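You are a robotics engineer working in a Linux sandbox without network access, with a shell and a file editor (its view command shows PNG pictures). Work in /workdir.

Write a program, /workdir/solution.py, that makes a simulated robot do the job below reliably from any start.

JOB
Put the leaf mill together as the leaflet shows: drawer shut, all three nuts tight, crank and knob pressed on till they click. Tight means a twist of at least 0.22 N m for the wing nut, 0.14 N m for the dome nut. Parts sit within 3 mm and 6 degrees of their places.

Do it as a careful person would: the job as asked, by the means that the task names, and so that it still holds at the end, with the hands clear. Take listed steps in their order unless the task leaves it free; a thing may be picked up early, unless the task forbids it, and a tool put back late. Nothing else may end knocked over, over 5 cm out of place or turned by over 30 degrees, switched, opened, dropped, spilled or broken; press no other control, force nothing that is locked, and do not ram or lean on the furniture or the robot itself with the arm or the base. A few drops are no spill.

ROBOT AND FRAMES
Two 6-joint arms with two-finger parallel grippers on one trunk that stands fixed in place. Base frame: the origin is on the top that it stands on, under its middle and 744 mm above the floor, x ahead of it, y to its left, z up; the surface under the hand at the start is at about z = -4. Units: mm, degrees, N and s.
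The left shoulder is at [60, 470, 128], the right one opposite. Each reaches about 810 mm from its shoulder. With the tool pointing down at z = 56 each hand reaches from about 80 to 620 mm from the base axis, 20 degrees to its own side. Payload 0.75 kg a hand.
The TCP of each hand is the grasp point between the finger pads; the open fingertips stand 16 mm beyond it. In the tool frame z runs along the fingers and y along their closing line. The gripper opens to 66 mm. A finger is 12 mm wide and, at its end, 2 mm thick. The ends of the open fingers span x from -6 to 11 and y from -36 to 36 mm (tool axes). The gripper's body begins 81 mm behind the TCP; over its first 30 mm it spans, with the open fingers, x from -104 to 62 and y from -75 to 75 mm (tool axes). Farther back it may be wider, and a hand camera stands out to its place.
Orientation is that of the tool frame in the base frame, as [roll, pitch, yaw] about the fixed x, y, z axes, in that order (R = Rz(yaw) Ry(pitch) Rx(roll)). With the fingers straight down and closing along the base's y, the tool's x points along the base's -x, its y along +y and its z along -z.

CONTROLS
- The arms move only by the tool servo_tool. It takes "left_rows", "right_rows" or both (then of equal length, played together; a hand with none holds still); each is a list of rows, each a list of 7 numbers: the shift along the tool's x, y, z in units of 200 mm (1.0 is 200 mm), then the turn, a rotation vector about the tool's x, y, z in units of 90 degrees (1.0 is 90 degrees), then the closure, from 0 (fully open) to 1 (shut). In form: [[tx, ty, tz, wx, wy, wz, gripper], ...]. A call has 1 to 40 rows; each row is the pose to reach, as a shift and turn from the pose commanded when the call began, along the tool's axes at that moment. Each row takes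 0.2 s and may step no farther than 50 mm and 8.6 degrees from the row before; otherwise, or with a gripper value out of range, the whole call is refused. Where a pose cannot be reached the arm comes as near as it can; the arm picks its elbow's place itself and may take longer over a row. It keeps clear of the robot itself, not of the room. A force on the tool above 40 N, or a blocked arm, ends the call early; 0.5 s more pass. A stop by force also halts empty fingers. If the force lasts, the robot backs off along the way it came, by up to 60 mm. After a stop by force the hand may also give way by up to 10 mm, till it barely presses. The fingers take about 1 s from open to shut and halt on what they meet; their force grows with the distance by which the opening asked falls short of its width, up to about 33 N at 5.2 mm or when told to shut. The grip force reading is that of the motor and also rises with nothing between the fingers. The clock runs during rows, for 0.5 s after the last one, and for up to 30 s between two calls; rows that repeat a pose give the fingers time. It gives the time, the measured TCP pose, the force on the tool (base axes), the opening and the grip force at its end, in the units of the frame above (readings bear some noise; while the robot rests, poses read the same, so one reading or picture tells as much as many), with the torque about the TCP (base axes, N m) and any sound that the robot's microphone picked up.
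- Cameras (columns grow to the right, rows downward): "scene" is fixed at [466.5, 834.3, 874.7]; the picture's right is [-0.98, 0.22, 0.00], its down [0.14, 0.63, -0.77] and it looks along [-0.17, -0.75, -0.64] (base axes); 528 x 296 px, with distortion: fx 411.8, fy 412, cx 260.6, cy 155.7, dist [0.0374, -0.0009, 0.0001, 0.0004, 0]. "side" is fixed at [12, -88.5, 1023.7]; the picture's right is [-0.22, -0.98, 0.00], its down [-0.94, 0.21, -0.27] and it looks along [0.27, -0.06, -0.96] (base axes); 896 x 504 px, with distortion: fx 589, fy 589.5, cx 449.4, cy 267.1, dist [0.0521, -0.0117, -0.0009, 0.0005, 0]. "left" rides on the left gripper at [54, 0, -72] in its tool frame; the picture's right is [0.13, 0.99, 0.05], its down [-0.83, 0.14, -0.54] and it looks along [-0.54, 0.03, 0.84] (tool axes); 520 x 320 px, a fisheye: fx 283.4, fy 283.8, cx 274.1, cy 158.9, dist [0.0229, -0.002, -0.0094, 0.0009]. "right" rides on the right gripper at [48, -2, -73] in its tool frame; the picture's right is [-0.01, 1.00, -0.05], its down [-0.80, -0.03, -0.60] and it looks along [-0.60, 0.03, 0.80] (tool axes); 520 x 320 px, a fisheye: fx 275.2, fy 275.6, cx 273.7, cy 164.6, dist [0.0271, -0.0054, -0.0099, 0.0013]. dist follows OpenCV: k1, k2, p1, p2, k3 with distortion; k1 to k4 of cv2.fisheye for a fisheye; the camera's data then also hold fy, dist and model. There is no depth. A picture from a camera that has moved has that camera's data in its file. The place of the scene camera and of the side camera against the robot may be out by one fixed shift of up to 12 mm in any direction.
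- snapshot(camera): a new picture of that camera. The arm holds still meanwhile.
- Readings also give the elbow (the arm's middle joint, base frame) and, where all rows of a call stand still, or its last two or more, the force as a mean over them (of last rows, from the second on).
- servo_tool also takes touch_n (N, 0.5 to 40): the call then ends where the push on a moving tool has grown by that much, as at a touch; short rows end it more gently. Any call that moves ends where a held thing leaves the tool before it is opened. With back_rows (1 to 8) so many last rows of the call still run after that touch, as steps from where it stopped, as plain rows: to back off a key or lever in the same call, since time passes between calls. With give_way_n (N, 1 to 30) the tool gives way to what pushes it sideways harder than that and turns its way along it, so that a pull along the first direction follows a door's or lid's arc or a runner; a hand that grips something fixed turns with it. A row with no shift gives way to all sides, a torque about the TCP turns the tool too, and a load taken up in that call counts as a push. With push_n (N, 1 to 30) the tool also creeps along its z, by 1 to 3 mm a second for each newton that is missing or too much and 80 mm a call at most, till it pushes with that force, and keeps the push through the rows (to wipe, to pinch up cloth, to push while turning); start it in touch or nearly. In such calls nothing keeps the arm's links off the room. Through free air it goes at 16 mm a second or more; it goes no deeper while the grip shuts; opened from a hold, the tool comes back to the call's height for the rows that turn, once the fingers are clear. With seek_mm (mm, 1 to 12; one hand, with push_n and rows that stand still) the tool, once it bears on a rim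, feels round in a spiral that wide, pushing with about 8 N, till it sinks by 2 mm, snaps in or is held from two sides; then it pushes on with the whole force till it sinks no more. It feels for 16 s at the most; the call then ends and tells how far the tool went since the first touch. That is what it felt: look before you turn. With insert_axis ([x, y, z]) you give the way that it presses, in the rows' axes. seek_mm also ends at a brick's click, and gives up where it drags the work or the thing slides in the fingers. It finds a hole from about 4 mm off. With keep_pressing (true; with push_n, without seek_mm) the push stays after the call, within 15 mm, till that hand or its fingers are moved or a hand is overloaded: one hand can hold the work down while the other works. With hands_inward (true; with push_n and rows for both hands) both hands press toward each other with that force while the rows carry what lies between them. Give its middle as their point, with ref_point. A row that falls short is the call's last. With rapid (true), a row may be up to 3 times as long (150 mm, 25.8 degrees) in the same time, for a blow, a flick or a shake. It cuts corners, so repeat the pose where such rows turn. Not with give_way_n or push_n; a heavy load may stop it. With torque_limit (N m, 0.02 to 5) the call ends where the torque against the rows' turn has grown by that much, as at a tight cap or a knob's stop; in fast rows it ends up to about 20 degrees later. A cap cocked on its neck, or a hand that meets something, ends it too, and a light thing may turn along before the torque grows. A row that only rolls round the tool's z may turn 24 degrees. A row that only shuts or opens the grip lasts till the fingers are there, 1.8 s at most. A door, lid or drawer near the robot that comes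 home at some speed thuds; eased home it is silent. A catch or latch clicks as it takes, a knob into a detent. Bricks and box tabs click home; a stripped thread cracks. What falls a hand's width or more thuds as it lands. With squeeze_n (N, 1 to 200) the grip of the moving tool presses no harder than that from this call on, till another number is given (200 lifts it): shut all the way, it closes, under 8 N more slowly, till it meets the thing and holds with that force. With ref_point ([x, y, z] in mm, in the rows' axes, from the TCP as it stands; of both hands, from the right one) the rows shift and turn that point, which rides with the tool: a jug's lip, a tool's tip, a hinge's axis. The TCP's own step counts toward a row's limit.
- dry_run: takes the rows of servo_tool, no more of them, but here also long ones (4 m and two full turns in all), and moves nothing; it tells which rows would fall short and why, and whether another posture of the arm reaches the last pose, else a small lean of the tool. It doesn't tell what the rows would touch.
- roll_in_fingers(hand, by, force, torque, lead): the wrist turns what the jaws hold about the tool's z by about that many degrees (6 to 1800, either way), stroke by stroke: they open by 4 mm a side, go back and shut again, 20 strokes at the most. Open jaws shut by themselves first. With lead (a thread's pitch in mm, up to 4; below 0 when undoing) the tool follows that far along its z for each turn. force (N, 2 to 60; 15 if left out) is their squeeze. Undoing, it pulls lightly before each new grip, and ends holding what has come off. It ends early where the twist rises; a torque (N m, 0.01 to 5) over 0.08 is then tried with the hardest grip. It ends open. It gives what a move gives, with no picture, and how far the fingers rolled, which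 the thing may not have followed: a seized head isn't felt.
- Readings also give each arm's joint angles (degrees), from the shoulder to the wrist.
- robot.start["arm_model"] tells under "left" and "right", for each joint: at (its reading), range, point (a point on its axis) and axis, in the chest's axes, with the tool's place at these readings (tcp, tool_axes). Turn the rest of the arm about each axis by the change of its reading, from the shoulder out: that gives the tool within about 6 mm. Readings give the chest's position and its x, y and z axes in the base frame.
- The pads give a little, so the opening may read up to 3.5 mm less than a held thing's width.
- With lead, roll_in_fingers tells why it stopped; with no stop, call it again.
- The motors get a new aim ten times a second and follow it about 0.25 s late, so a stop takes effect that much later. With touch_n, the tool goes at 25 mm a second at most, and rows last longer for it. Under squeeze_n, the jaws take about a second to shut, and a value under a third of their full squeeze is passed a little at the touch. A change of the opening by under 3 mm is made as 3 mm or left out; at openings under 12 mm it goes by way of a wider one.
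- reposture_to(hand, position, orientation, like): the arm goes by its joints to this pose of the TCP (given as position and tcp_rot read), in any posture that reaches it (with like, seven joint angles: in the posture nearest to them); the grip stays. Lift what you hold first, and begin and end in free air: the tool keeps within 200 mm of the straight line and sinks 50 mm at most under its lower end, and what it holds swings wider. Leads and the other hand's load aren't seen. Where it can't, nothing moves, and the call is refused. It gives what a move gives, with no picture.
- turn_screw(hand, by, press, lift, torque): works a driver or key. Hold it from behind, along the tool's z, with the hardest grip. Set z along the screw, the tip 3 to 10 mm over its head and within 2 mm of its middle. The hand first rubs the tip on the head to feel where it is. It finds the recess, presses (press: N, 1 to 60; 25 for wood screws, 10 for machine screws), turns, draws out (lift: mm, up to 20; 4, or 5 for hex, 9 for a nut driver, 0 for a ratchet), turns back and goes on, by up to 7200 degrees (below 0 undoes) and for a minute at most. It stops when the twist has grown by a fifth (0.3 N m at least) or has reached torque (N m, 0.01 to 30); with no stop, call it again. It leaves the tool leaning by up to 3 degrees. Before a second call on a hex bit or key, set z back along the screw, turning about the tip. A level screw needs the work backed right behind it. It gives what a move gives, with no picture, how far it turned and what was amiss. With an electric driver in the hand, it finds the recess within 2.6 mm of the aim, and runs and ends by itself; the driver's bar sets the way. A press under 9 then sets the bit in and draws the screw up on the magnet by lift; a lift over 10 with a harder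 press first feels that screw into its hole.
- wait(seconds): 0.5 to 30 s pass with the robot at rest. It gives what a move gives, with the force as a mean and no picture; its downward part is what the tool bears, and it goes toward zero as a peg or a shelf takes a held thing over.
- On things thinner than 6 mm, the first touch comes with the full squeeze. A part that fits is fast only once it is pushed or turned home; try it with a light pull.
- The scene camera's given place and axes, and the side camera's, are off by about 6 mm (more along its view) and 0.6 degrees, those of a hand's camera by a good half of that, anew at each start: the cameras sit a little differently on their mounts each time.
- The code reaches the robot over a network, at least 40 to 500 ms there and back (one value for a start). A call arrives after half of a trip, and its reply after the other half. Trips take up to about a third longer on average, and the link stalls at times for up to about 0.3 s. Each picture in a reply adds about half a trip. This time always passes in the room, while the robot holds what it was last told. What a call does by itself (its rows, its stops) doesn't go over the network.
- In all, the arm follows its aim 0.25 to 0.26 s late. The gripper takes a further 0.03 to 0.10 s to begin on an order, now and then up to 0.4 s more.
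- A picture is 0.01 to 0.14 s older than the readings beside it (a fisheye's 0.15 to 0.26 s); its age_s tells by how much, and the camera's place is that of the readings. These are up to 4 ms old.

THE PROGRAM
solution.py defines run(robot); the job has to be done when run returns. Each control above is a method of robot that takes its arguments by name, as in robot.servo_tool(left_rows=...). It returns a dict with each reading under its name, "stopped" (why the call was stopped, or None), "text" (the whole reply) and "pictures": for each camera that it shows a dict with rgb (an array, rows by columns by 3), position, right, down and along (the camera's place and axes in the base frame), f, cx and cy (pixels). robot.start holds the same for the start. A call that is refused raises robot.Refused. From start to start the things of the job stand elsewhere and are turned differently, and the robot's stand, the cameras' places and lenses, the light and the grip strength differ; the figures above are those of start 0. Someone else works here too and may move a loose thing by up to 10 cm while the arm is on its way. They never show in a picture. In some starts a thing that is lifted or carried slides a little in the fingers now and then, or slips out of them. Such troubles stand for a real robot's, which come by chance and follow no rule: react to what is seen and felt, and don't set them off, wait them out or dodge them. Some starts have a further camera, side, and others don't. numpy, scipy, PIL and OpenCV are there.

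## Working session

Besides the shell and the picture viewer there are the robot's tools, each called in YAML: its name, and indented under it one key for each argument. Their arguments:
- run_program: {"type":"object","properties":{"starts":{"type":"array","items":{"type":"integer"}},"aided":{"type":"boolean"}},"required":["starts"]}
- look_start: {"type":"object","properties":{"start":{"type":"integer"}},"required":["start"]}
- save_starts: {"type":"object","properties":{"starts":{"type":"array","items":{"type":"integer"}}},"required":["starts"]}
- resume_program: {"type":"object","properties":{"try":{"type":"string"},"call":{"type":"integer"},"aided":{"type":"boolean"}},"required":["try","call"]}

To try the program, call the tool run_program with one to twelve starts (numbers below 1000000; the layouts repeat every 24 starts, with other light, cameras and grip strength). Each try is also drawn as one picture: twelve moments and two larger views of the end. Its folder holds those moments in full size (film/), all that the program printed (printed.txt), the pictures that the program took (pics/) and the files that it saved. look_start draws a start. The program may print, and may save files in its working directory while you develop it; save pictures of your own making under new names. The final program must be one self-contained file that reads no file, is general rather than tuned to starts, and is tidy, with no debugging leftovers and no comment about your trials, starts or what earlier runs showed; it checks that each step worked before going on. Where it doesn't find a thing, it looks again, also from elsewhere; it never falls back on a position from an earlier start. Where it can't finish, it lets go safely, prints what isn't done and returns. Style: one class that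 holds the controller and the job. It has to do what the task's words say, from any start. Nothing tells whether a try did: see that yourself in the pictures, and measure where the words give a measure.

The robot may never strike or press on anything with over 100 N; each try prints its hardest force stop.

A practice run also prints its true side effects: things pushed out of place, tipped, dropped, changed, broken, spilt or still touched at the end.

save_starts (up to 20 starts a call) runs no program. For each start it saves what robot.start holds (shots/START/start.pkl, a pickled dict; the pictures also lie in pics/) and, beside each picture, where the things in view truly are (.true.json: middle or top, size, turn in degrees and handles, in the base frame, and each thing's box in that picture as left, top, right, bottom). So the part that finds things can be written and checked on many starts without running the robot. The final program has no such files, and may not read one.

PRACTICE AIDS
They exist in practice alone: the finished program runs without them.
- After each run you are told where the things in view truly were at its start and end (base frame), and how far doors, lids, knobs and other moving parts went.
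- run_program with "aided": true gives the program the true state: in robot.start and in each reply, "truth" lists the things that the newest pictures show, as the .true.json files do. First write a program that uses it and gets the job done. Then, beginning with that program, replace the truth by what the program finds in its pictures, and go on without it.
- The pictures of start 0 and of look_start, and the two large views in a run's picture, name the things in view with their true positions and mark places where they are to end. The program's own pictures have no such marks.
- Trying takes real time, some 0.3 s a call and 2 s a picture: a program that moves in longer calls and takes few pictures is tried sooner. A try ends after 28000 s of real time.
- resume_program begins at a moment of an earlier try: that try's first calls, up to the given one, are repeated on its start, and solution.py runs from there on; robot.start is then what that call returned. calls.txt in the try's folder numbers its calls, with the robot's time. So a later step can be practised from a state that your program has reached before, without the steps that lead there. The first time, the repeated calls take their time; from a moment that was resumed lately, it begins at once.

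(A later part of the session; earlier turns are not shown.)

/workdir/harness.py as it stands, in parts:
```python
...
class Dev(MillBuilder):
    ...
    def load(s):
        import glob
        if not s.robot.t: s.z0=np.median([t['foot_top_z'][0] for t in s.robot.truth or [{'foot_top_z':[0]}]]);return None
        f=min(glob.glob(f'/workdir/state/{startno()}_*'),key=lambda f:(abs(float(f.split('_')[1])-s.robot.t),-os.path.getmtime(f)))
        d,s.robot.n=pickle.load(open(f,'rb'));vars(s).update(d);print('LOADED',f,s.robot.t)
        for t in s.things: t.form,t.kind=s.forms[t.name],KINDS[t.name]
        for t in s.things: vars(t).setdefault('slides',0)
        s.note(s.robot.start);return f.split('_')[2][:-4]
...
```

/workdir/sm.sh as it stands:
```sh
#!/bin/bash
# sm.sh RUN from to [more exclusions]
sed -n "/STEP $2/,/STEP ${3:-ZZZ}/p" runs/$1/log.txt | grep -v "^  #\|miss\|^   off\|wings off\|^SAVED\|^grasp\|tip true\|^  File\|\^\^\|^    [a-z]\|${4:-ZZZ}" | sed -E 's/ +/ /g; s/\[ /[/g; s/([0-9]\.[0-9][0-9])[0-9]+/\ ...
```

```bash
cd /workdir; cat tmp/hist.py; cat > tmp/h2.py <<'E'
import sys,glob,pickle
sys.path.insert(0,'/workdir')
from harness import *
last=None
for f in sorted(glob.glob(sys.argv[1]+'/v*.pkl')):
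    v,T,tr=pickle.load(open(f,'rb'))
    for t in tr or []:
        if t['name']==sys.argv[2]:
            c=(t['centre'],t['yaw'],t['tilt'],t['foot_top_z'])
            if c!=last: print(f.split('/')[-1],*c)
            last=c
E
for s in 26 32 34; do echo $s; python tmp/h2.py runs/041_start$s 'foot bearing' | head -12; done; python - <<'E'
import json,glob
for s in range(24):
    seen={}
    for f in glob.glob(f'/workdir/shots/{s}/pics/*.true.json'):
        d=json.load(open(f))
        L=d if isinstance(d,list) else d.get('things',d)
        for t in L:
            if t.get('tilt',0)>5: seen[t['name']]=t['tilt']
    print(s,seen,end='; ')
E
```

```text
import sys;sys.path.insert(0,'/workdir')
from harness import *
import glob
last=None
for f in sorted(glob.glob(sys.argv[1]+'/v*.pkl')):
    v,T,tr=pickle.load(open(f,'rb'));d={t['name']:t for t in tr}
    if 'copper hopper' not in d or d['copper hopper']['centre'][2]<80: continue
    o=' '.join(f"{n[:4]} {d[n]['centre'][0]:.0f},{d[n]['centre'][1]:.0f},t{d[n]['tilt']}" for n in('copper hopper','bearing bar','flanged bush','spindle','crank','dome nut') if n in d and d[n]['centre'][2]>80)
    if o!=last: print(f.split('/')[-1][1:-4],o)
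    last=o
26
v001_pre.pkl [126.0, -193.0, 2.0] -74.0 0 [-10.0, 14.0]
v010_pre.pkl [85.0, -258.0, 2.0] -75.0 0 [-10.0, 14.0]
v019_held.pkl [85.0, -258.0, 21.0] -73.0 1 [9.0, 33.0]
v020_pre.pkl [134.0, -224.0, -1.0] -87.0 90 [-12.0, 9.0]
v021_held.pkl [134.0, -223.0, 18.0] -86.0 90 [7.0, 29.0]
v022_pre.pkl [133.0, -222.0, 2.0] -120.0 180 [-10.0, 14.0]
v023_held.pkl [134.0, -222.0, 22.0] -119.0 180 [10.0, 33.0]
v024_held.pkl [324.0, -111.0, 79.0] -149.0 179 [67.0, 91.0]
v025_seat.pkl [324.0, -111.0, 61.0] -148.0 180 [49.0, 72.0]
v030_spin.pkl [324.0, -110.0, 62.0] -152.0 171 [48.0, 75.0]
v037_seat.pkl [324.0, -111.0, 61.0] -163.0 180 [49.0, 72.0]
v044_seat.pkl [324.0, -110.0, 61.0] -160.0 179 [49.0, 72.0]
32
v001_pre.pkl [111.0, -210.0, 3.0] -65.0 0 [-8.0, 15.0]
v010_pre.pkl [112.0, -212.0, 3.0] -63.0 0 [-8.0, 15.0]
v011_pre.pkl [124.0, -209.0, 3.0] 34.0 0 [-8.0, 15.0]
v020_held.pkl [124.0, -209.0, 22.0] 36.0 0 [11.0, 33.0]
v021_pre.pkl [131.0, -202.0, 1.0] -46.0 91 [-11.0, 12.0]
v022_held.pkl [130.0, -201.0, 19.0] -45.0 91 [7.0, 31.0]
v023_pre.pkl [130.0, -202.0, 4.0] 128.0 179 [-8.0, 15.0]
v024_held.pkl [130.0, -203.0, 24.0] 128.0 180 [13.0, 35.0]
v025_held.pkl [329.0, -107.0, 78.0] 98.0 180 [67.0, 89.0]
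v026_seat.pkl [327.0, -106.0, 59.0] 98.0 180 [48.0, 71.0]
v031_spin.pkl [328.0, -105.0, 59.0] 94.0 179 [48.0, 71.0]
34
v001_pre.pkl [147.0, -137.0, 4.0] -112.0 0 [-8.0, 15.0]
v007_held.pkl [147.0, -138.0, 23.0] -112.0 0 [11.0, 34.0]
v008_held.pkl [336.0, -118.0, 82.0] -142.0 0 [70.0, 93.0]
v009_seat.pkl [336.0, -118.0, 61.0] -140.0 0 [50.0, 73.0]
v014_spin.pkl [336.0, -118.0, 61.0] -140.0 2 [50.0, 73.0]
v029_seat.pkl [336.0, -118.0, 61.0] -138.0 1 [50.0, 73.0]
v036_seat.pkl [337.0, -119.0, 63.0] -137.0 13 [49.0, 76.0]
v040_held.pkl [338.0, -119.0, 63.0] -137.0 12 [49.0, 76.0]
v041_seat.pkl [338.0, -119.0, 63.0] -133.0 12 [49.0, 76.0]
v045_held.pkl [338.0, -119.0, 63.0] -134.0 12 [49.0, 76.0]
v046_seat.pkl [338.0, -119.0, 63.0] -133.0 11 [49.0, 76.0]
v049_seat.pkl [338.0, -119.0, 62.0] -133.0 11 [49.0, 76.0]
0 {}; 1 {}; 2 {}; 3 {}; 4 {}; 5 {}; 6 {}; 7 {}; 8 {}; 9 {}; 10 {}; 11 {}; 12 {}; 13 {}; 14 {}; 15 {}; 16 {}; 17 {}; 18 {}; 19 {}; 20 {}; 21 {}; 22 {}; 23 {}; 
```

```bash
cd /workdir; sed -n '/STEP foot/,/STEP spindle/p' runs/041_start32/log.txt | head -42 | sed -E 's/ +/ /g' | cut -c1-260
```

```text
STEP foot bearing cpu 42 wall 934
grasp foot bearing right 18.1 (0, 16.8)
 #178 509s r 16 [65.0, -197.1, 55.7] [179.0, 0.0, -96.9] F [1.1, -0.6, 1.7] Tz 0.0 o 25.9 0.1 
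 miss [-46.49 -2.69 0.93]
refit foot bearing 0.82 [-0.5 -0.33 -0. ]
 #180 514s r 13 [63.9, -197.7, 36.3] [178.6, 0.0, -96.2] F [0.7, -0.3, 2.0] Tz -0.01 o 25.9 0.1 
 miss [-46.33 -3.7 1.86]
 #181 517s r 12 [65.1, -198.5, 37.3] [178.9, -0.2, -96.7] F [0.3, -1.6, -0.3] Tz -0.01 o 25.9 0.1 
 miss [-45.06 -3.96 2.61]
 #182 520s r 12 [65.1, -197.4, 36.9] [178.8, 0.1, -96.4] F [-0.4, 0.2, 0.0] Tz 0.0 o 25.9 0.0 
 miss [-45.16 -3.12 2.22]
 #183 524s r 12 [67.0, -198.5, 36.8] [179.1, 0.0, -96.9] F [-0.4, -1.0, 0.5] Tz -0.01 o 25.9 0.0 
 miss [-43.21 -3.66 1.83]
 #184 527s r 12 [67.2, -198.2, 36.9] [179.0, 0.0, -96.7] F [-0.1, -2.5, 1.0] Tz 0.04 o 25.9 0.0 
 miss [-43.02 -3.5 1.99]
 #185 531s r 12 [66.2, -197.4, 23.2] [178.8, -0.1, -96.8] F [-0.6, 1.0, 0.8] Tz -0.02 o 25.9 0.1 
 miss [-43.65 -2.81 1.71]
 #186 534s r 12 [67.6, -198.5, 23.6] [179.1, -0.1, -96.8] F [-0.4, 1.5, -1.2] Tz -0.02 o 25.9 0.0 
 miss [-42.16 -3.78 1.84]
 #187 537s r 11 [67.5, -197.4, 23.6] [178.9, 0.2, -97.0] F [-0.9, 0.0, 0.6] Tz 0.0 o 25.9 0.0 
 miss [-42.35 -2.56 1.93]
 #188 540s r 11 [67.8, -197.9, 23.6] [178.9, 0.0, -97.2] F [-0.1, 0.3, 0.5] Tz 0.03 o 25.9 0.0 
 miss [-42.02 -2.88 1.95]
 #189 544s r 11 [68.1, -198.6, 23.5] [179.1, -0.1, -96.9] F [0.0, -0.7, 1.2] Tz -0.04 o 25.9 0.0 
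 miss [-41.66 -3.77 1.72]
 #190 546s r 2 [69.1, -197.6, 23.5] [179.1, 0.2, -97.0] F [0.0, 0.1, 0.5] Tz 0.0 o 0.0 25.9 
width foot bearing 0.0 15.9
TROUBLE the foot bearing isn't between the fingers [('mount', 1610), ('bring', 1545), ('take', 1389), ('grip', 1382)]
 #191 547s r 2 [69.9, -197.5, 23.6] [179.4, 0.2, -97.0] F [-0.4, -0.8, -0.1] Tz 0.0 o 11.0 0.0 
 #192 550s r 7 [31.2, -199.5, 44.6] [177.4, -1.0, -92.6] F [-0.1, 0.8, -1.4] Tz -0.03 o 11.0 0.0 
 miss [-39.06 -4.84 2.48]
grasp foot bearing right 17.9 (0, 16.8)
 #193 553s r 11 [70.3, -196.7, 56.1] [179.7, 0.3, -67.6] F [0.1, 2.3, -0.6] Tz -0.03 o 25.9 0.0 
 miss [-38.9 -1.19 0.5 ]
refit foot bearing 0.8 [0.03 0.25 0. ]
 #195 557s r 12 [69.8, -196.3, 36.6] [179.4, 0.4, -67.3] F [-0.4, 0.8, 1.9] Tz -0.04 o 25.9 0.0 
 miss [-38.75 -1.43 1.24]
 #196 560s r 11 [70.0, -197.0, 36.6] [179.4, 0.4, -67.4] F [-0.6, 0.3, -1.0] Tz -0.04 o 25.9 0.0 
 miss [-38.5 -2.05 1.24]
 #197 563s r 11 [71.0, -196.7, 36.5] [179.6, 0.5, -67.2] F [0.9, 2.2, -1.4] Tz -0.01 o 25.9 0.0 
 miss [-37.52 -1.81 0.99]
 #198 567s r 11 [71.7, -196.3, 36.3] [179.7, 0.6, -67.7] F [-1.2, 1.1, -1.4] Tz 0.01 o 25.9 0.1 
```

```bash
cd /workdir; ./sm.sh 041_start34 spindle ring | head -30; python tmp/h2.py runs/041_start34 spindle | head; python tmp/h2.py runs/041_start34 'cone burr' | head
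```

```text
STEP spindle cpu 41 wall 891
refit peg block 0.48 [-0.28 0.11 0. ]
width spindle 6.4 6.8
SLID
grip spindle 0.35 0.47 0.5 [-10.59 -1.66 -1.07] [0.41 -8.22 0. ]
grip spindle 0.36 0.36 0.7 [0.85 1.43 0.03] [-0.4 0.12 -0. ] S1  pressed 5 [-1.7 -2.6 -4.7]
spindle 0.17 tip [1.88 -0.14] moved [0.92 -2.14] spindle [329, -127, 75] 67 19 [15.4 155.06] spindle [329, -127, 75] 67 19 [15.4 155.06]
STEP cone burr cpu 42 wall 1016
spindle 0.14 tip [0.77 -0.69] moved [-1.11 -0.55] spindle [329, -127, 75] 67 19 [15.4 155.06]
refit cone burr 0.63 [-0.2 -0.37 0. ]
width cone burr 16.8 18.1
TROUBLE the cone burr isn't where it was [('mount', 1610), ('bring', 1545), ('take', 1391), ('check_load', 1398)]
likely cone burr 0.71[218. -397.] -0.00[346. -290.]
likely cone burr 0.63[218. -397.] -0.19[189. -445.]
refit cone burr 0.63 [0. 0. 0.]
spindle 0.15 tip [1.46 -0.24] moved [0.7 0.45] spindle [329, -127, 75] 67 19 [15.4 155.06]
refit cone burr 0.6 [0.04 0.03 0. ]
width cone burr 16.5 18.1
grip cone burr 0.34 0.4 -0.2 [-0.31 0.06 0.03] [-0.17 -0.37 0. ]
grip cone burr 0.4 0.41 0.1 [0.09 -0.07 -0.04] [-0.07 -0.02 0. ] S1 S2 S3 S4 S5 S6 S7 S8 S9 S10  pressed 5 [-1.5 2.3 -0.4]
measure cone burr 0.43 0.45 [-0.66 3.25 82.69] 60.6 tilt 0.4 cone burr [336, -115, 85] 169 1 [82.15 108.85] cone burr [336, -115, 85] 169 1 [82.15 108.85]
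STEP ring burr cpu 46 wall 1419

v001_pre.pkl [474.0, -413.0, 67.0] 19.0 0 [-4.0, 137.0]
v012_held.pkl [472.0, -413.0, 104.0] 19.0 0 [34.0, 175.0]
v013_held.pkl [335.0, -117.0, 156.0] 75.0 8 [85.0, 226.0]
v014_spin.pkl [329.0, -127.0, 75.0] 67.0 19 [7.0, 143.0]
v029_seat.pkl [337.0, -133.0, 62.0] 81.0 42 [6.0, 117.0]
v036_seat.pkl [336.0, -133.0, 61.0] 81.0 43 [6.0, 115.0]
v040_held.pkl [336.0, -133.0, 61.0] 81.0 43 [7.0, 116.0]
v041_seat.pkl [336.0, -133.0, 60.0] 80.0 44 [6.0, 114.0]
v045_held.pkl [336.0, -133.0, 61.0] 81.0 43 [6.0, 116.0]
v046_seat.pkl [337.0, -133.0, 62.0] 82.0 42 [6.0, 117.0]
v001_pre.pkl [231.0, -393.0, 5.0] -106.0 0 [-8.0, 17.0]
v021_pre.pkl [230.0, -393.0, 5.0] -100.0 0 [-8.0, 17.0]
v027_held.pkl [229.0, -393.0, 23.0] -101.0 0 [10.0, 35.0]
v028_held.pkl [339.0, -118.0, 219.0] 169.0 1 [206.0, 231.0]
v029_seat.pkl [336.0, -115.0, 85.0] 169.0 1 [72.0, 98.0]
v036_seat.pkl [337.0, -118.0, 88.0] 163.0 2 [74.0, 101.0]
v040_held.pkl [344.0, -117.0, 88.0] 145.0 18 [70.0, 106.0]
v041_seat.pkl [336.0, -119.0, 87.0] 156.0 11 [72.0, 103.0]
v045_held.pkl [336.0, -119.0, 88.0] 155.0 11 [72.0, 104.0]
v046_seat.pkl [335.0, -117.0, 87.0] 154.0 5 [73.0, 102.0]
```

```bash
cd /workdir; grep -B22 'STEP foot' runs/041_start32/log.txt | sed -E 's/ +/ /g' | cut -c1-420; cat sheet.py; python sheet.py 2 runs/041_start34/v012_held.png runs/041_start34/v013_held.png runs/041_start34/v014_spin.png runs/041_start34/v015_spin.png
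```

```text
 #164 474s r 16 [245.7, -94.8, 39.8] [179.0, 16.7, -177.2] F [-4.7, -3.8, 1.2] Tz 0.09 o 0.0 25.4 
 #165 476s r 7 [245.9, -95.0, 39.8] [179.2, 16.7, -177.4] F [-11.5, -2.3, -0.6] Tz -0.03 o 0.0 24.8 
 tip [-4.91 1.62 -0.32]
 #166 479s r 7 [246.0, -95.3, 39.8] [179.3, 16.7, -177.3] F [-16.5, -2.1, -0.8] Tz -0.01 o 0.0 25.1 
 tip [-4.83 1.32 -0.32]
 #167 481s r 7 [246.2, -95.5, 39.6] [179.2, 16.7, -177.5] F [-24.9, -3.1, -0.6] Tz -0.04 o 0.0 25.4 
 tip [-4.63 1.11 -0.52]
 #168 484s r 8 [188.7, -80.6, 33.0] [179.4, 13.9, -172.1] F [-0.2, 2.9, -0.1] Tz 0.01 o 0.0 25.7 
 #169 487s r 7 [113.9, -76.6, 36.3] [-179.9, 10.4, -166.7] F [0.3, 2.6, -2.0] Tz 0.06 o 0.0 25.3 
 miss [-60.29 -1.35 -3.45]
 #170 488s r 2 [113.2, -76.4, 36.5] [-179.9, 10.6, -166.7] F [0.3, 2.3, -1.2] Tz -0.03 o 32.9 0.0 
 #171 493s r 16 [194.5, -86.3, 81.1] [-179.2, -0.5, -172.0] F [-1.1, -2.2, 1.1] Tz 0.0 o 32.9 0.0 
 miss [-57.63 8.37 -7.41]
 #172 495s r 2 [194.7, -85.6, 81.4] [-179.0, -0.7, -172.0] F [-0.8, -3.8, -0.1] Tz 0.05 o 66.1 0.1 
 #174 500s r 20 [248.2, -109.2, 116.1] [-179.8, -21.0, -92.6] F [-0.4, 1.0, 1.6] Tz -0.07 o 66.1 0.1 
 #175 502s r 5 [247.8, -110.0, 93.1] [-179.7, -21.0, -92.8] F [0.0, -0.3, 1.7] Tz -0.02 o 66.1 0.0 
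 miss [-53.22 14.3 -9.71]
measure drawer 0.49 0.49 [-48.41 0.29 13. ] 0.0 tilt 0.0
TRUE powder drawer [309.0, -105.0, 25.0] -90.0 0 [3.0, 46.0] mill z [11.61 57.01]
TRUE powder drawer [309.0, -105.0, 25.0] -90.0 0 [3.0, 46.0] mill z [11.61 57.01]
 #177 505s r wait {'seconds': 0.5} [247.8, -110.0, 93.1] [-179.7, -21.0, -92.8] F [0.4, 0.8, 0.6] Tz -0.01 o 66.1 0.0 
SAVED drawer call 177 504.9
STEP foot bearing cpu 42 wall 934
import sys,glob,cv2,numpy as np
F=[f for a in sys.argv[2:] for f in sorted(glob.glob(a))];n=int(sys.argv[1]);ims=[cv2.imread(f) for f in F]
h=max(i.shape[0] for i in ims);w=max(i.shape[1] for i in ims)
ims=[cv2.copyMakeBorder(i,0,h-i.shape[0],0,w-i.shape[1],0) for i in ims]
while len(ims)%n: ims.append(0*ims[0])
o=np.vstack([np.hstack(ims[i:i+n]) for i in range(0,len(ims),n)]);s=min(1,1600/o.shape[1]);cv2.imwrite('/workdir/tmp/a.png',cv2.resize(o,None,fx=s,fy=s,interpolation=cv2.INTER_AREA))
```

View /workdir/tmp/a.png

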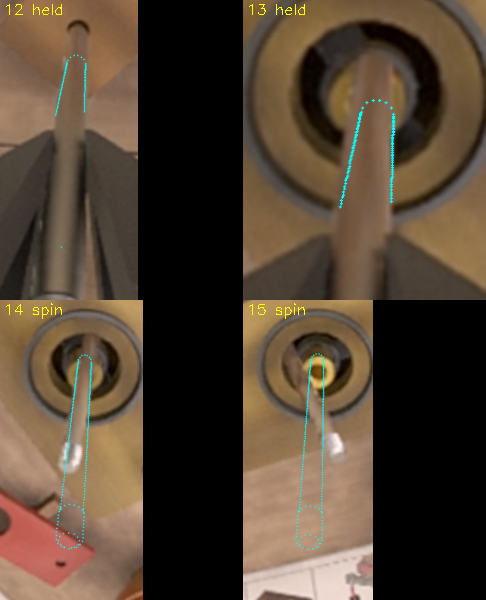

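```bash
cd /workdir; for s in 30 31 33 34 35 36; do echo "== $s"; grep -A2 '^SLID' runs/041_start$s/log.txt | grep -v '^SLID\|^--\|  #' | sed -E 's/ +/ /g' | paste - - | cut -c1-200; grep -n 'left the tool\|thud' runs/041_start$s/log.txt | sed -E 's/ +/ /g'| cut -c1-330; done
```

```text
== 30
grip crank 0.47 0.61 0.1 [-0.7 -0.48 0.76] [ 0.23 -4.26 -0.2 ]	 tip true tilt 0 est 4.3 dz 7.4
1271: #772 1706s r 7 [339.8, -11.6, 126.7] [-177.0, -5.2, -91.4] F [0.6, 2.1, 1.2] Tz 0.01 o 20.4 0.1 ['stopped in row 3 (right hand): the held thing left the tool; the commanded pose is now the measured one']
1588: #970 2178s r 7 [344.2, -159.9, 125.8] [177.2, 4.7, -109.5] F [-1.3, -0.3, -0.3] Tz 0.02 o 20.4 0.1 ['stopped in row 4 (right hand): the held thing left the tool; the commanded pose is now the measured one']
== 31
grip drawer 0.29 0.42 -0.0 [ 1.59 1.22 -3. ] [0.02 0.56 1.3 ]	 tip true tilt 0 est 0.6 dz -2.3
1276: #770 1637s r 7 [347.1, -26.3, 127.7] [-174.0, -6.3, -109.5] F [0.1, 0.4, 1.1] Tz -0.02 o 19.6 0.1 ['stopped in row 3 (right hand): the held thing left the tool; the commanded pose is now the measured one']
== 33
grip drawer 0.25 0.44 -0.1 [ 2.89 0.93 -3.84] [0.09 2.29 1.47]	 tip true tilt 0 est 2.3 dz -2.3
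grip drawer 0.31 0.44 1.1 [ 2.73 0.95 -3.62] [-0.1 2.42 1.71]	 tip true tilt 0 est 2.5 dz -2.1
grip drawer 0.23 0.43 -0.1 [ 2.79 1.15 -3.49] [-0.02 2.29 1.88]	 tip true tilt 0 est 2.1 dz -1.8
2066: #1088 2043s r 8 [456.8, -145.1, 44.5] [179.9, 28.3, -75.2] F [1.6, 0.2, -1.2] Tz 0.01 o 13.0 0.1 ['stopped in row 7 (right hand): the held thing left the tool; the commanded pose is now the measured one']
== 34
grip spindle 0.35 0.47 0.5 [-10.59 -1.66 -1.07] [ 0.41 -8.22 0. ]	grip ring burr 0.13 0.22 2.9 [ 5.53 -0.76 -3.58] [-0.01 8.01 -0. ]
 tip true tilt 45 est 8.0 dz -14.5	grip ring burr 0.09 0.42 0.4 [ 0.79 0.39 -1.09] [-0.27 24.84 0. ]
 tip true tilt 27 est 24.7 dz -4.1	
401: #280 588s r 8 [233.4, -392.6, 45.0] [-178.4, 23.9, -32.3] F [0.0, 0.4, -1.7] Tz -0.05 o 0.0 23.1 ['stopped in row 8 (right hand): the held thing left the tool; the commanded pose is now the measured one']
1046: #607 1191s r 2 [348.3, -119.4, 109.3] [-178.3, 37.0, 162.6] F [0.3, 0.8, 1.0] Tz -0.03 o 0.0 23.3 ['stopped in row 1 (right hand): the held thing left the tool; the commanded pose is now the measured one']
1403: #778 1482s r 7 [364.9, -126.3, 93.0] [-178.4, 33.4, -22.6] F [-0.9, -1.0, -0.3] Tz -0.05 o 44.4 0.1 ['stopped in row 3 (right hand): the held thing left the tool; the commanded pose is now the measured one']
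== 35
grip crank 0.49 0.62 -0.4 [-1.07 -0.27 0.73] [-0.01 -3.24 -0.71]	 tip true tilt 0 est 3.2 dz 5.4
grip crank 0.44 0.56 0.1 [ 1.66 -0.11 -2.29] [0.01 0.92 0.25]	 tip true tilt 4 est 1.3 dz -2.9
1081: #668 1435s r 7 [328.5, -59.8, 130.0] [173.1, 1.0, -15.1] F [-2.2, -2.4, -2.2] Tz -0.01 o 20.2 0.0 ['stopped in row 4 (right hand): the held thing left the tool; the commanded pose is now the measured one']
1362: #840 1841s r 7 [329.6, -203.4, 130.6] [-176.5, 7.9, -51.3] F [0.5, 0.8, -0.1] Tz 0.0 o 19.2 0.0 ['stopped in row 4 (right hand): the held thing left the tool; the commanded pose is now the measured one']
== 36
grip clamp plate 0.55 0.77 0.2 [-0.82 -0.37 2.41] [ 0.15 0.1 -0.25]	 tip true tilt 0 est 0.1 dz -0.1
grip crank 0.42 0.65 0.1 [ 2.14 -0.43 -3.08] [-0.06 -0.2 0.01]	 tip true tilt 1 est 0.3 dz -3.6
1477: #1047 2011s r 8 [314.2, -233.7, 144.8] [-178.7, 8.5, -77.1] F [0.7, 0.6, 0.3] Tz -0.02 o 20.9 0.0 ['stopped in row 4 (right hand): the held thing left the tool; the commanded pose is now the measured one']
```

```bash
cd /workdir; W=200 ./sm.sh 041_start33 drawer foot | head -40;  W=200 ./sm.sh 041_start33 clamp ZZZ | head -20; python tmp/h2.py runs/041_start33 'clamp plate' | head -12;  python tmp/h2.py runs/041_start33 'powder drawer' | head -22
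```

```text
STEP drawer cpu 38 wall 660
refit foot bearing 0.72 [-0.48 -0.37 0. ]
width foot bearing 17 17.5
grip foot bearing 0.43 0.5 -0.3 [-0.2 -0.28 -0.04] [0.11 0.44 -0. ]
refit drawer 0.53 [0.24 -0.24 0. ]
width drawer 12.2 11.8
SLID
grip drawer 0.25 0.44 -0.1 [2.89 0.93 -3.84] [0.09 2.29 1.47]
grip drawer 0.43 0.43 0 [0.13 -0.04 -0.14] [-0.01 0.25 0.05] S1 S2 S3 S4 S5 S6 S1 S2 S3 S4 S5 S6 S7 S8 S9 S10 S11 S12 S13 S14 S1 S2 S3 S4 S5 S6 S7 S8 S9 S10 S11 S12 S13 S14 S15 S16 S17 S18 S19 S20 S21
TROUBLE the drawer doesn't go in [('fit_drawer', 1689), ('insert_drawer', 1681)]
refit clamp plate 0.87 [-0.84 -0.47 -0. ]
refit drawer 0.56 [0.35 1.26 0. ]
width drawer 12.2 11.8
SLID
grip drawer 0.31 0.44 1.1 [2.73 0.95 -3.62] [-0.1 2.42 1.71]
grip drawer 0.41 0.41 0.1 [0.34 -0.19 -0.31] [0.18 0.49 -0.04] S1 S2 S3 S4 S5 S6 S7 S8 S9 S10 S11 S12 S13 S14 S15 S16 S17 S18 S19 S20 S21 S22 S23
TROUBLE the drawer doesn't go in [('fit_drawer', 1689), ('insert_drawer', 1681)]
refit clamp plate 0.87 [0.28 0.1 -0. ]
refit drawer 0.51 [-3.38 1.51 0. ]
width drawer 12.5 11.8
SLID
grip drawer 0.23 0.43 -0.1 [2.79 1.15 -3.49] [-0.02 2.29 1.88]
grip drawer 0.42 0.42 0 [0.15 -0.25 -0.18] [0.2 0.35 -0.08] S1 S2 S3 S4 S5 S6 S7 S8 S9 S10 S11 S1 S2 S3 S4 S5 S6 S7 S8 S9 S10 S11 S12 S13  tip [-5.27 2.67 -1.21]  tip [-5.17 2.67 -1.01]  tip [-5.07 2.
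measure drawer 0.39 0.4 [-47.56 0.6 12.44] 0 tilt 0.0 powder drawer [325, -120, 30] -89 0 [11.51 56.57] powder drawer [325, -120, 30] -89 0 [11.51 56.57]
STEP foot bearing cpu 52 wall 2685


STEP clamp plate cpu 62 wall 3517
spindle 0.42 tip [0.28 0.29] moved [-1.05 -1.21] spindle [346, -119, 135] -65 0 [62.33 207.12]
refit clamp plate 0.81 [1.11 -0.69 -0. ]
width clamp plate 58.8 58.6
grip clamp plate 0.13 0.23 -1 [-0.96 0.08 -0. ] [0.01 0.15 0.66]
TROUBLE the clamp plate isn't where it was [('mount', 1610), ('bring', 1549), ('check_load', 1398)]
measure clamp plate 0.16 0.17 [-0.18 -0.61 218.89] 0.4 tilt 1.3 clamp plate [456, -143, 12] 105 2 [10.55 23.01]
measure clamp plate 0.21 0.19 [1.52 -0.26 96.61] -1.5 tilt 2.3 clamp plate [456, -143, 12] 105 2 [10.55 23.01]
width clamp plate 18 58.6
TROUBLE the clamp plate isn't between the fingers [('mount', 1610), ('bring', 1541), ('grip', 1382)]
width clamp plate 18 58.6
TROUBLE the clamp plate isn't between the fingers [('mount', 1610), ('bring', 1541), ('grip', 1382)]
width clamp plate 18 58.6
TROUBLE the clamp plate isn't between the fingers [('mount', 1610), ('bring', 1541), ('grip', 1382)]
width clamp plate 18 58.6
TROUBLE the clamp plate isn't between the fingers [('mount', 1610), ('bring', 1541), ('grip', 1382)]
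width clamp plate 18 58.6
TROUBLE the clamp plate isn't between the fingers [('mount', 1610), ('bring', 1541), ('grip', 1382)]
width clamp plate 18 58.6
v001_pre.pkl [457.0, -141.0, 10.0] 105.0 0 [6.0, 14.0]
v057_held.pkl [456.0, -143.0, 12.0] 105.0 2 [5.0, 18.0]
v001_pre.pkl [226.0, 60.0, 17.0] -86.0 0 [-6.0, 41.0]
v004_held.pkl [227.0, 62.0, 38.0] -85.0 0 [14.0, 61.0]
v005_held.pkl [234.0, -120.0, 48.0] -87.0 2 [22.0, 73.0]
v006_pre.pkl [188.0, -93.0, 17.0] 9.0 0 [-6.0, 41.0]
v008_held.pkl [186.0, -93.0, 36.0] 9.0 0 [12.0, 60.0]
v009_held.pkl [235.0, -119.0, 46.0] -87.0 2 [21.0, 72.0]
v010_pre.pkl [186.0, -86.0, 17.0] 12.0 0 [-6.0, 41.0]
v012_held.pkl [186.0, -85.0, 35.0] 12.0 0 [12.0, 59.0]
v013_held.pkl [234.0, -119.0, 48.0] -87.0 2 [22.0, 73.0]
v014_seat.pkl [325.0, -120.0, 30.0] -89.0 0 [6.0, 53.0]
```

```bash
cd /workdir; for s in 26 30 31 32 33 34 35 36 37 38; do echo -n "== $s "; grep -A1 '^grip ' runs/041_start$s/log.txt | grep -v '^--\|  #' | awk '/^grip/{n=substr($2,1,4)} /tip true/{printf "%s:%s/%s ",n,$4,$8}'; echo; done; cat src/d_fit.py src/c_shape.py
```

```text
== 26 draw:0/0.4 draw:0/-0.2 draw:1/-2.0 foot:1/0.6 foot:90/-2.6 foot:180/0.2 foot:179/-1.4 spin:0/-39.3 cone:0/-0.1 cone:1/-0.3 ring:0/0.0 ring:5/-1.4 ring:27/-13.6 ring:37/-19.7 ring:27/-6.9 ring:32/-7.4 
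== 30 flan:0/-0.3 draw:0/0.1 draw:1/-0.6 foot:0/-0.6 foot:1/-0.7 cone:0/-0.0 cone:0/-0.4 ring:0/0.1 ring:1/-0.7 spac:0/-19.6 spac:0/-0.2 spac:0/-0.4 spac:1/-0.9 spac:0/-0.2 spac:0/-0.4 clam:1/-0.3 clam:2/-0.3 wing:0/-0.7 wing:0/-0.2 wing:0/-0.3 wing:0/-0.3 wing:0/-0.5 wing:0/-0.4 hopp:2/-1.5 hopp:7/-3.1 hopp:1/-1.4 bear:0/-0.0 bear:1/-0.1 flan:0/-0.6 flan:1/-0.8 nylo:0/0.2 nylo:1/-0.2 cran:0/7.4 cran:5/0.5 dome:0/0.1 dome:2/-0.6 
== 31 dome:0/0.4 draw:0/-2.3 draw:1/-3.0 foot:0/0.5 foot:0/-0.1 cone:0/0.4 cone:3/0.1 ring:0/0.3 ring:3/-0.6 spac:0/0.8 spac:0/0.1 spac:0/-0.0 spac:0/0.6 spac:0/0.5 spac:0/0.4 clam:0/0.4 clam:3/0.5 wing:0/0.7 wing:0/0.8 wing:0/0.2 wing:1/0.7 wing:0/0.8 wing:0/0.1 hopp:1/-0.6 hopp:3/-1.7 bear:0/0.6 bear:3/0.6 flan:0/0.1 flan:2/-0.2 nylo:0/0.2 nylo:1/0.8 cran:0/1.5 cran:1/0.5 dome:0/0.5 dome:2/0.2 
== 32 draw:0/0.0 draw:1/-1.9 foot:0/0.3 foot:91/-3.7 foot:180/0.7 foot:180/0.1 spin:0/-38.4 
== 33 foot:0/-0.4 draw:0/-2.3 draw:2/-5.9 draw:0/-2.1 draw:2/-5.5 draw:0/-1.8 draw:2/-5.7 foot:0/0.3 foot:0/-0.3 cone:0/0.1 cone:0/-0.5 ring:0/0.1 ring:2/-1.3 spac:0/-0.7 spac:0/0.3 spac:0/-0.2 spac:0/-0.3 spac:0/-0.4 spac:0/0.3 clam:2/-23.4 
== 34 draw:0/-0.7 draw:1/-1.6 foot:0/0.1 foot:0/0.7 cone:0/0.0 cone:1/-0.2 ring:1/-0.6 ring:7/-1.5 ring:36/-11.1 ring:45/-14.5 ring:26/-10.3 ring:27/-4.1 
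== 35 draw:0/-0.7 draw:0/-1.0 foot:0/-0.5 foot:1/-0.9 cone:0/-0.7 cone:0/-0.9 ring:0/-0.2 ring:0/-0.9 spac:0/-18.1 spac:0/-0.5 spac:0/-0.4 spac:0/-1.1 spac:0/-0.7 spac:0/-0.2 clam:1/-0.6 clam:0/-0.7 wing:0/-0.0 wing:0/-0.0 wing:0/-0.5 wing:0/-0.6 wing:0/-0.8 wing:1/-0.2 hopp:1/-1.4 hopp:1/-1.1 hopp:0/-1.4 bear:0/-0.0 bear:0/-1.0 flan:0/-0.6 flan:0/-0.6 nylo:0/-0.2 nylo:0/-0.2 cran:0/5.4 cran:4/-2.9 dome:0/0.4 dome:1/-0.5 
== 36 draw:0/-0.0 draw:0/0.2 draw:1/-0.6 foot:0/0.0 foot:1/0.3 cone:0/0.2 cone:1/-1.2 ring:0/0.1 ring:0/0.7 ring:1/-0.5 spac:0/0.8 spac:0/0.6 spac:1/0.3 spac:0/0.2 spac:0/0.3 clam:0/-0.1 clam:2/-0.2 wing:0/0.1 wing:0/0.1 wing:0/0.3 wing:0/0.2 wing:0/0.2 hopp:0/-0.3 hopp:2/-2.1 bear:0/0.8 bear:2/0.0 flan:0/0.3 flan:0/0.4 flan:2/-0.4 nylo:0/0.6 nylo:1/-0.3 cran:0/1.3 cran:1/-3.6 dome:0/0.3 dome:2/-0.4 
== 37 foot:0/-0.3 foot:91/-1.3 cone:0/-20.2 spac:0/-19.4 spac:0/-19.7 wing:0/-19.1 wing:0/-13.2 bear:0/-18.0 flan:0/-18.8 flan:0/-19.7 flan:0/-19.0 nylo:0/-18.7 cran:0/-18.1 dome:0/-18.6 spin:0/-39.5 ring:0/-18.9 hopp:0/-18.2 
== 38 foot:0/-0.1 foot:90/-2.4 foot:90/-3.0 cone:0/-0.3 spac:0/-0.1 wing:0/-0.4 wing:125/-5.5 wing:90/-6.5 bear:0/-0.4 flan:0/-21.6 nylo:0/-20.2 cran:0/-16.8 dome:0/-18.4 spin:2/-36.5 ring:0/-17.7 hopp:0/-17.3 


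# ---------------------------------------------------------------- fitting shapes to pictures

def edge_field(rgb, sigma=0.8):
    """Per pixel: edge strength squared, split by the doubled angle of its normal, and its total."""
    image = cv2.GaussianBlur(rgb.astype(np.float32), (0, 0), sigma)
    level = cv2.blur(image, (9, 9)) + 25
    dx, dy = (cv2.Sobel(image, cv2.CV_32F, *order, scale=1 / 8) / level for order in ((1, 0), (0, 1)))
    mean = np.full((1, 3), 1 / 3, np.float32)
    xx, yy, xy = cv2.transform(dx * dx, mean), cv2.transform(dy * dy, mean), cv2.transform(dx * dy, mean)
    return cv2.merge([xx - yy, 2 * xy, xx + yy])


def edge_response(view, pixels, normals):
    """At pixels (points, places, 2): the strength of edges across the normals, and the same as -1 to 1."""
    field = sample(view.edges, pixels)
    across = field[..., 0] * (normals[:, :1] ** 2 - normals[:, 1:] ** 2) + field[..., 1] * 2 * normals[:, :1] * normals[:, 1:]
    return across, across / (field[..., 2] + FAINT_EDGE ** 2)


FAINT_EDGE = 0.025
RAY_STEPS = np.r_[2.5:20:1.25, 20:120:3]


def hidden_by(thing, frame, points, eye):
    local, eye = apply(inverse(frame), points) / thing.scale, apply(inverse(frame), eye) / thing.scale
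    return is_solid(thing.form, local[:, None] + unit(eye - local)[:, None] * RAY_STEPS[:, None]).any(1)


def seen_edges(thing, frame, view, others=()):
    """Numbers of the shape's points that show as an edge in this view."""
    form = thing.form
    to_eye = apply(inverse(frame), view.pose[:3, 3]) / thing.scale - form.points
    first, second = (np.einsum("ij,ij->i", normal, to_eye) > 0 for normal in (form.first, form.second))
    chosen = np.flatnonzero((first != second) | (first & form.sharp))
    for blocker, where in [(None, None), (thing, frame)] + [(other, other.pose) for other in others]:
        if not len(chosen):
            break
        outward = unit(form.first[chosen] + form.second[chosen])
        points = apply(frame, (form.points[chosen] + 0.8 * outward) * thing.scale)
        if blocker is None:
            chosen = chosen[sample(view.clear, project(view, points)[:, None], cv2.INTER_NEAREST)[:, 0] > 0]
        else:
            chosen = chosen[~hidden_by(blocker, where, points, view.pose[:3, 3])]
    return chosen


def drawn_edges(thing, frame, view, chosen):
    """Edge points in the room, their pixels, their normals, and the pixels' change per mm."""
    points = apply(frame, thing.form.points[chosen] * thing.scale)
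    pixels = project(view, points[:, None] + np.vstack([np.zeros(3), np.eye(3) * 0.1]))
    slope = (pixels[:, 1:] - pixels[:, :1]) * 10
    along = unit(np.einsum("ni,nij->nj", thing.form.along[chosen] @ frame[:3, :3].T, slope))
    return points, pixels[:, 0], along[:, ::-1] * [1, -1], slope


def agreement(thing, frame, views, others=(), moves=np.eye(4)[None]):
    """For each small move of the frame: the share of the shape's edges that the pictures bear out."""
    total, count = np.zeros(len(moves)), 8
    for view in views:
        chosen = seen_edges(thing, frame, view, others)
        chosen = chosen[::1 + len(chosen) * len(moves) // 200000]
        if len(chosen):
            points, _, normals, _ = drawn_edges(thing, frame, view, chosen)
            moved = (points @ moves[:, :3, :3].reshape(-1, 3).T).reshape(len(points), -1, 3) + moves[:, :3, 3]
            total += edge_response(view, project(view, moved), normals)[1].sum(0)
            count += len(chosen)
    return total / count


def flat_grid(reach, step):
    """Level vectors on a grid, none longer than reach."""
    marks = np.arange(-(reach // step), reach // step + 1) * step
    return np.array([(x, y, 0) for x in marks for y in marks if np.hypot(x, y) <= reach])


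def edge_offsets(view, pixels, normals, reach):
    """How far along each normal the nearest clear edge lies, and how clear it is."""
    steps = np.arange(-np.ceil(reach) - 1, np.ceil(reach) + 1.5)
    across, clarity = edge_response(view, pixels[:, None] + normals[:, None] * steps[:, None], normals)
    strength = np.sqrt(np.maximum(across, 0))
    before, here, after = strength[:, :-2], strength[:, 1:-1], strength[:, 2:]
    merit = (here >= before) * (here > after) * clarity[:, 1:-1] * np.sqrt(here) * np.exp(-0.5 * (steps[1:-1] / reach) ** 2)
    at = np.arange(len(pixels)), merit.argmax(1)
    offset = steps[1:-1][at[1]] + 0.5 * (after - before)[at] / np.maximum((2 * here - before - after)[at], 1e-6)
    return np.where(merit[at] > 0, offset, 0), np.where(merit[at] > 0, clarity[:, 1:-1][at], 0)


def fit(thing, frame, views, spread, others=(), reaches=(3, 2, 1.2), about=None, grow=0.0, guess=(0,) * 6):
    """Refines a thing's pose. spread: how far it may shift along and turn about the axes of
    the frame about (its own by default); grow: by how many percent its size may be changed.
    guess: the shift and turn to begin with. Returns the pose and the share of edges matched."""
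    about = frame if about is None else about
    stiffness, change, quality = np.maximum([*spread, grow], 1e-4) ** -2.0, np.append(guess, 0.0), 0.0
    local, scale = inverse(about) @ frame, thing.scale
    frame = about @ pose(change[:3], turn(change[3:6])) @ local
    for reach in reaches:
        seen = [(view, chosen) for view in views if len(chosen := seen_edges(thing, frame, view, others))]
        for _ in range(3 if seen else 0):
            rows = []
            for view, chosen in seen:
                points, pixels, normals, slope = drawn_edges(thing, frame, view, chosen)
                pull = np.einsum("nij,nj->ni", slope, normals)
                swell = np.einsum("ni,ni->n", pull, points - frame[:3, 3]) / 100
                pull, lever = pull @ about[:3, :3], apply(inverse(about), points) - change[:3]
                rows.append(np.c_[pull, np.radians(np.cross(lever, pull)), swell, *edge_offsets(view, pixels, normals, reach)])
            rows = np.vstack(rows)
            slope, offset = rows[:, :7], rows[:, 7]
            weight = rows[:, 8] / (1 + (offset / reach) ** 2) ** 2
            quality = weight.sum() / (len(weight) + 8)
            change += np.linalg.solve(slope.T * weight @ slope + np.diag(stiffness),
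                                      slope.T @ (weight * offset) - stiffness * change)
            frame = about @ pose(change[:3], turn(change[3:6])) @ local
            if grow:
                thing.scale = scale * (1 + change[6] / 100)
    return pose(frame[:3, 3], turn(turn_of(frame[:3, :3]))), quality


def locate(thing, frame, views, spread, others=(), about=None):
    """As fit, but it first searches round the pose, so the thing may be well off it."""
    about = frame if about is None else about
    draws = np.random.default_rng(0).normal(size=(1500, 6)) * np.sign(spread)
    draws[0] = 0
    guesses = draws * spread
    scores = agreement(thing, frame, views, others, about @ pose(guesses[:, :3], turn(guesses[:, 3:])) @ inverse(about))
    best = np.argsort(0.003 * length(draws) ** 2 - scores)[:3]
    fits = [fit(thing, frame, views, spread, others, about=about, guess=guesses[i]) for i in (0, *best)]
    return fits[np.argmax([quality for _, quality in fits] + np.array([0.02, 0, 0, 0]))]


# ---------------------------------------------------------------- shapes

def lathe(*profile, at=np.eye(4)):
    """A body of revolution. Its profile lists (radius, height) from the bottom to the top;
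    a third entry marks a rounded corner, which shows only as an outline."""
    corners = np.array([corner[:2] for corner in profile], float)
    along = np.roll(corners, -1, 0) - corners
    normals = unit(along[:, ::-1] * [1, -1])
    rows = []

    def swept(flat, angles):
        return np.c_[flat[0] * np.cos(angles), flat[0] * np.sin(angles), np.full(len(angles), flat[1])]

    for i, corner in enumerate(corners):
        angles = np.linspace(0, 2 * np.pi, round(corner[0] * 4.1), endpoint=False)
        rows.append(np.c_[swept(corner, angles), swept((1, 0), angles + np.pi / 2), swept(normals[i - 1], angles),
                          swept(normals[i], angles), np.full(len(angles), len(profile[i]) == 2)])
        angles, count = np.arange(40) * np.pi / 20, round(length(along[i]) / 1.53)
        for share in (np.arange(count) + 0.5) / max(count, 1):
            rows.append(np.c_[swept(corner + along[i] * share, angles), swept(unit(along[i]), angles),
                              swept(normals[i], angles - np.pi / 40), swept(normals[i], angles + np.pi / 40), 0 * angles])
    rows = np.vstack(rows)
    rows[:, :12] = np.c_[apply(at, rows[:, :3]), (rows[:, 3:12].reshape(-1, 3) @ at[:3, :3].T).reshape(-1, 9)]

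    def inside(points):
        local = apply(inverse(at), points)
        radius, height = np.hypot(local[..., 0], local[..., 1]), local[..., 2]
        result = np.zeros(radius.shape, bool)
        for (r, z), (dr, dz) in zip(corners, along):
            if dz:
                result ^= ((height > z) != (height > z + dz)) & (radius < r + dr * (height - z) / dz)
        return result

    return rows, inside


def block(xs, ys, zs, at=np.eye(4)):
    """A box; a single number stands for a span to both sides."""
    spans = np.array([span if np.ndim(span) else (-span, span) for span in (xs, ys, zs)], float)
    spans.sort()
    rows, axes = [], np.eye(3)
    for a, b, c in ((0, 1, 2), (1, 2, 0), (2, 0, 1)):
        count = max(1, round(np.ptp(spans[a]) / 1.53))
        for i, j in ((0, 0), (0, 1), (1, 0), (1, 1)):
            line = np.outer(spans[a, 0] + np.ptp(spans[a]) * (np.arange(count) + 0.5) / count, axes[a])
            ways = np.array([axes[a], axes[b] * (2 * i - 1), axes[c] * (2 * j - 1)]) @ at[:3, :3].T
            rows.append(np.c_[apply(at, line + axes[b] * spans[b, i] + axes[c] * spans[c, j]),
                              np.tile([*ways.ravel(), 1], (count, 1))])

    def inside(points):
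        local = apply(inverse(at), points)
        return ((local > spans[:, 0]) & (local <= spans[:, 1])).all(-1)

    return np.vstack(rows), inside


def rod(radius, low, high, x=0.0, y=0.0):
    return lathe((0, low), (radius, low), (radius, high), (0, high), at=pose((x, y, 0)))


def shape(*bodies, holes=()):
    """Joins bodies and cuts holes. The result holds points on all edges and outlines, each
    with its direction and its two faces' normals, and a 1 mm grid of what is solid."""

    def inside(points):
        solid = np.any([test(points) for _, test in bodies], axis=0)
        for _, test in holes:
            solid &= ~test(points)
        return solid

    rows = [body[0] for body in bodies]
    for cut, _ in holes:
        rows.append(cut * [1, 1, 1, 1, 1, 1, -1, -1, 1, -1, -1, 1, 1])
    rows = np.vstack(rows)
    points, first, second, sharp = rows[:, :3], rows[:, 6:9], rows[:, 9:12], rows[:, 12] > 0
    buried = inside(points + 0.3 * unit(first + second))
    flush = inside(points + 0.3 * (first - second)) != inside(points + 0.3 * (second - first))
    rows = rows[~buried & ~(flush & sharp) & inside(points - 0.3 * unit(first + second))]
    low, high = np.floor(points.min(0)) - 1, np.ceil(points.max(0)) + 2
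    across = np.stack(np.meshgrid(0, *map(np.arange, low[1:], high[1:]), indexing="ij"), -1)[0]
    solid = np.array([inside(across + EX * x) for x in np.arange(low[0], high[0])])
    cells, skin = np.argwhere(solid) + low, np.argwhere(solid & ~binary_erosion(solid)) + low
    skin = skin[np.unique(skin // 2.5, axis=0, return_index=True)[1]]
    return SimpleNamespace(points=rows[:, :3], along=rows[:, 3:6], first=rows[:, 6:9], second=rows[:, 9:12],
                           sharp=rows[:, 12] > 0, low=low, solid=solid, top=points[:, 2].max(),
                           middle=cells.mean(0), core=np.random.default_rng(0).choice(cells, 150), skin=skin,
                           radius=np.linalg.norm(points[:, :2], axis=1).max())


def is_solid(form, points):
    cells = np.clip(np.rint(points - form.low).astype(int), 0, np.array(form.solid.shape) - 1)
    return form.solid[cells[..., 0], cells[..., 1], cells[..., 2]]


# A finger's sections along the tool's z: z, where its inner and its outer face begin in x,
# where both end, and its thickness.
FINGER = np.array([[-85, -23, -23, 35, 30], [-55, -17, -23, 33, 29], [-42, -14, -26, 26, 27], [16, -1.5, -1.5, 9.5, 2]])
PAD = np.array([3.5, 0.7, 15.5])  # the middle between the fingertips, in the tool frame


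def finger_points(opening):
    """Corners of the two fingers' sections (finger, section, corner, xyz) in the tool frame."""
    heights = np.array([-75, -65, -55, -42, -34, -26, -18, -10, -3, 3, 8, 12, 16.0])
    inner, outer, front, thick = (np.interp(heights, FINGER[:, 0], column) for column in FINGER.T[1:])
    corners = (inner, 0 * thick), (outer, thick), (front, 0 * thick), (front, thick)
    return np.array([[[x, PAD[1] + side * (opening / 2 + y), heights] for x, y in corners]
                     for side in (-1, 1)]).transpose(0, 3, 1, 2)


def hand_points(opening):
    """Points on the fingers, their rail, the camera, the bracket and the wrist, in the tool frame."""
    corners = finger_points(opening)
    points = list(np.linspace(corners[:, :, :2], corners[:, :, 2:], 5).reshape(-1, 3))
    for xs, y, z in (((-24, 24), 75, -77), ((-24, 24), 75, -100), ((34, 66), 10, -71), ((-104, -34), 24, -104)):
        points += [(x, across, z) for x in np.linspace(*xs, 6 if z > -90 else 4)
                   for across in np.linspace(-y, y, 1 + y // (5 if z > -90 else 12))]
    return np.array(points + [(x, y, z) for x in (-35, 35) for y in (-35, 35) for z in (-150, -200)])


def clear_of_fingers(view, opening):
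    """The part of a hand camera's picture that shows the room."""
    tool = tool_poses(view.arm.name, view.joints[None], view.arm.errors)[0]
    mask = np.ones(view.rgb.shape[:2], np.uint8)
    for finger in project(view, apply(tool, finger_points(opening))):
        for lower, upper in zip(finger, finger[1:]):
            cv2.fillConvexPoly(mask, cv2.convexHull(np.vstack([lower, upper]).round().astype(np.int32)), 0)
    rows, columns = np.indices(mask.shape)
    mask[np.hypot(columns - view.middle[0], rows - view.middle[1]) > view.focal[0] * 1.02] = 0
    return cv2.erode(mask, disc(4), borderValue=0)
```

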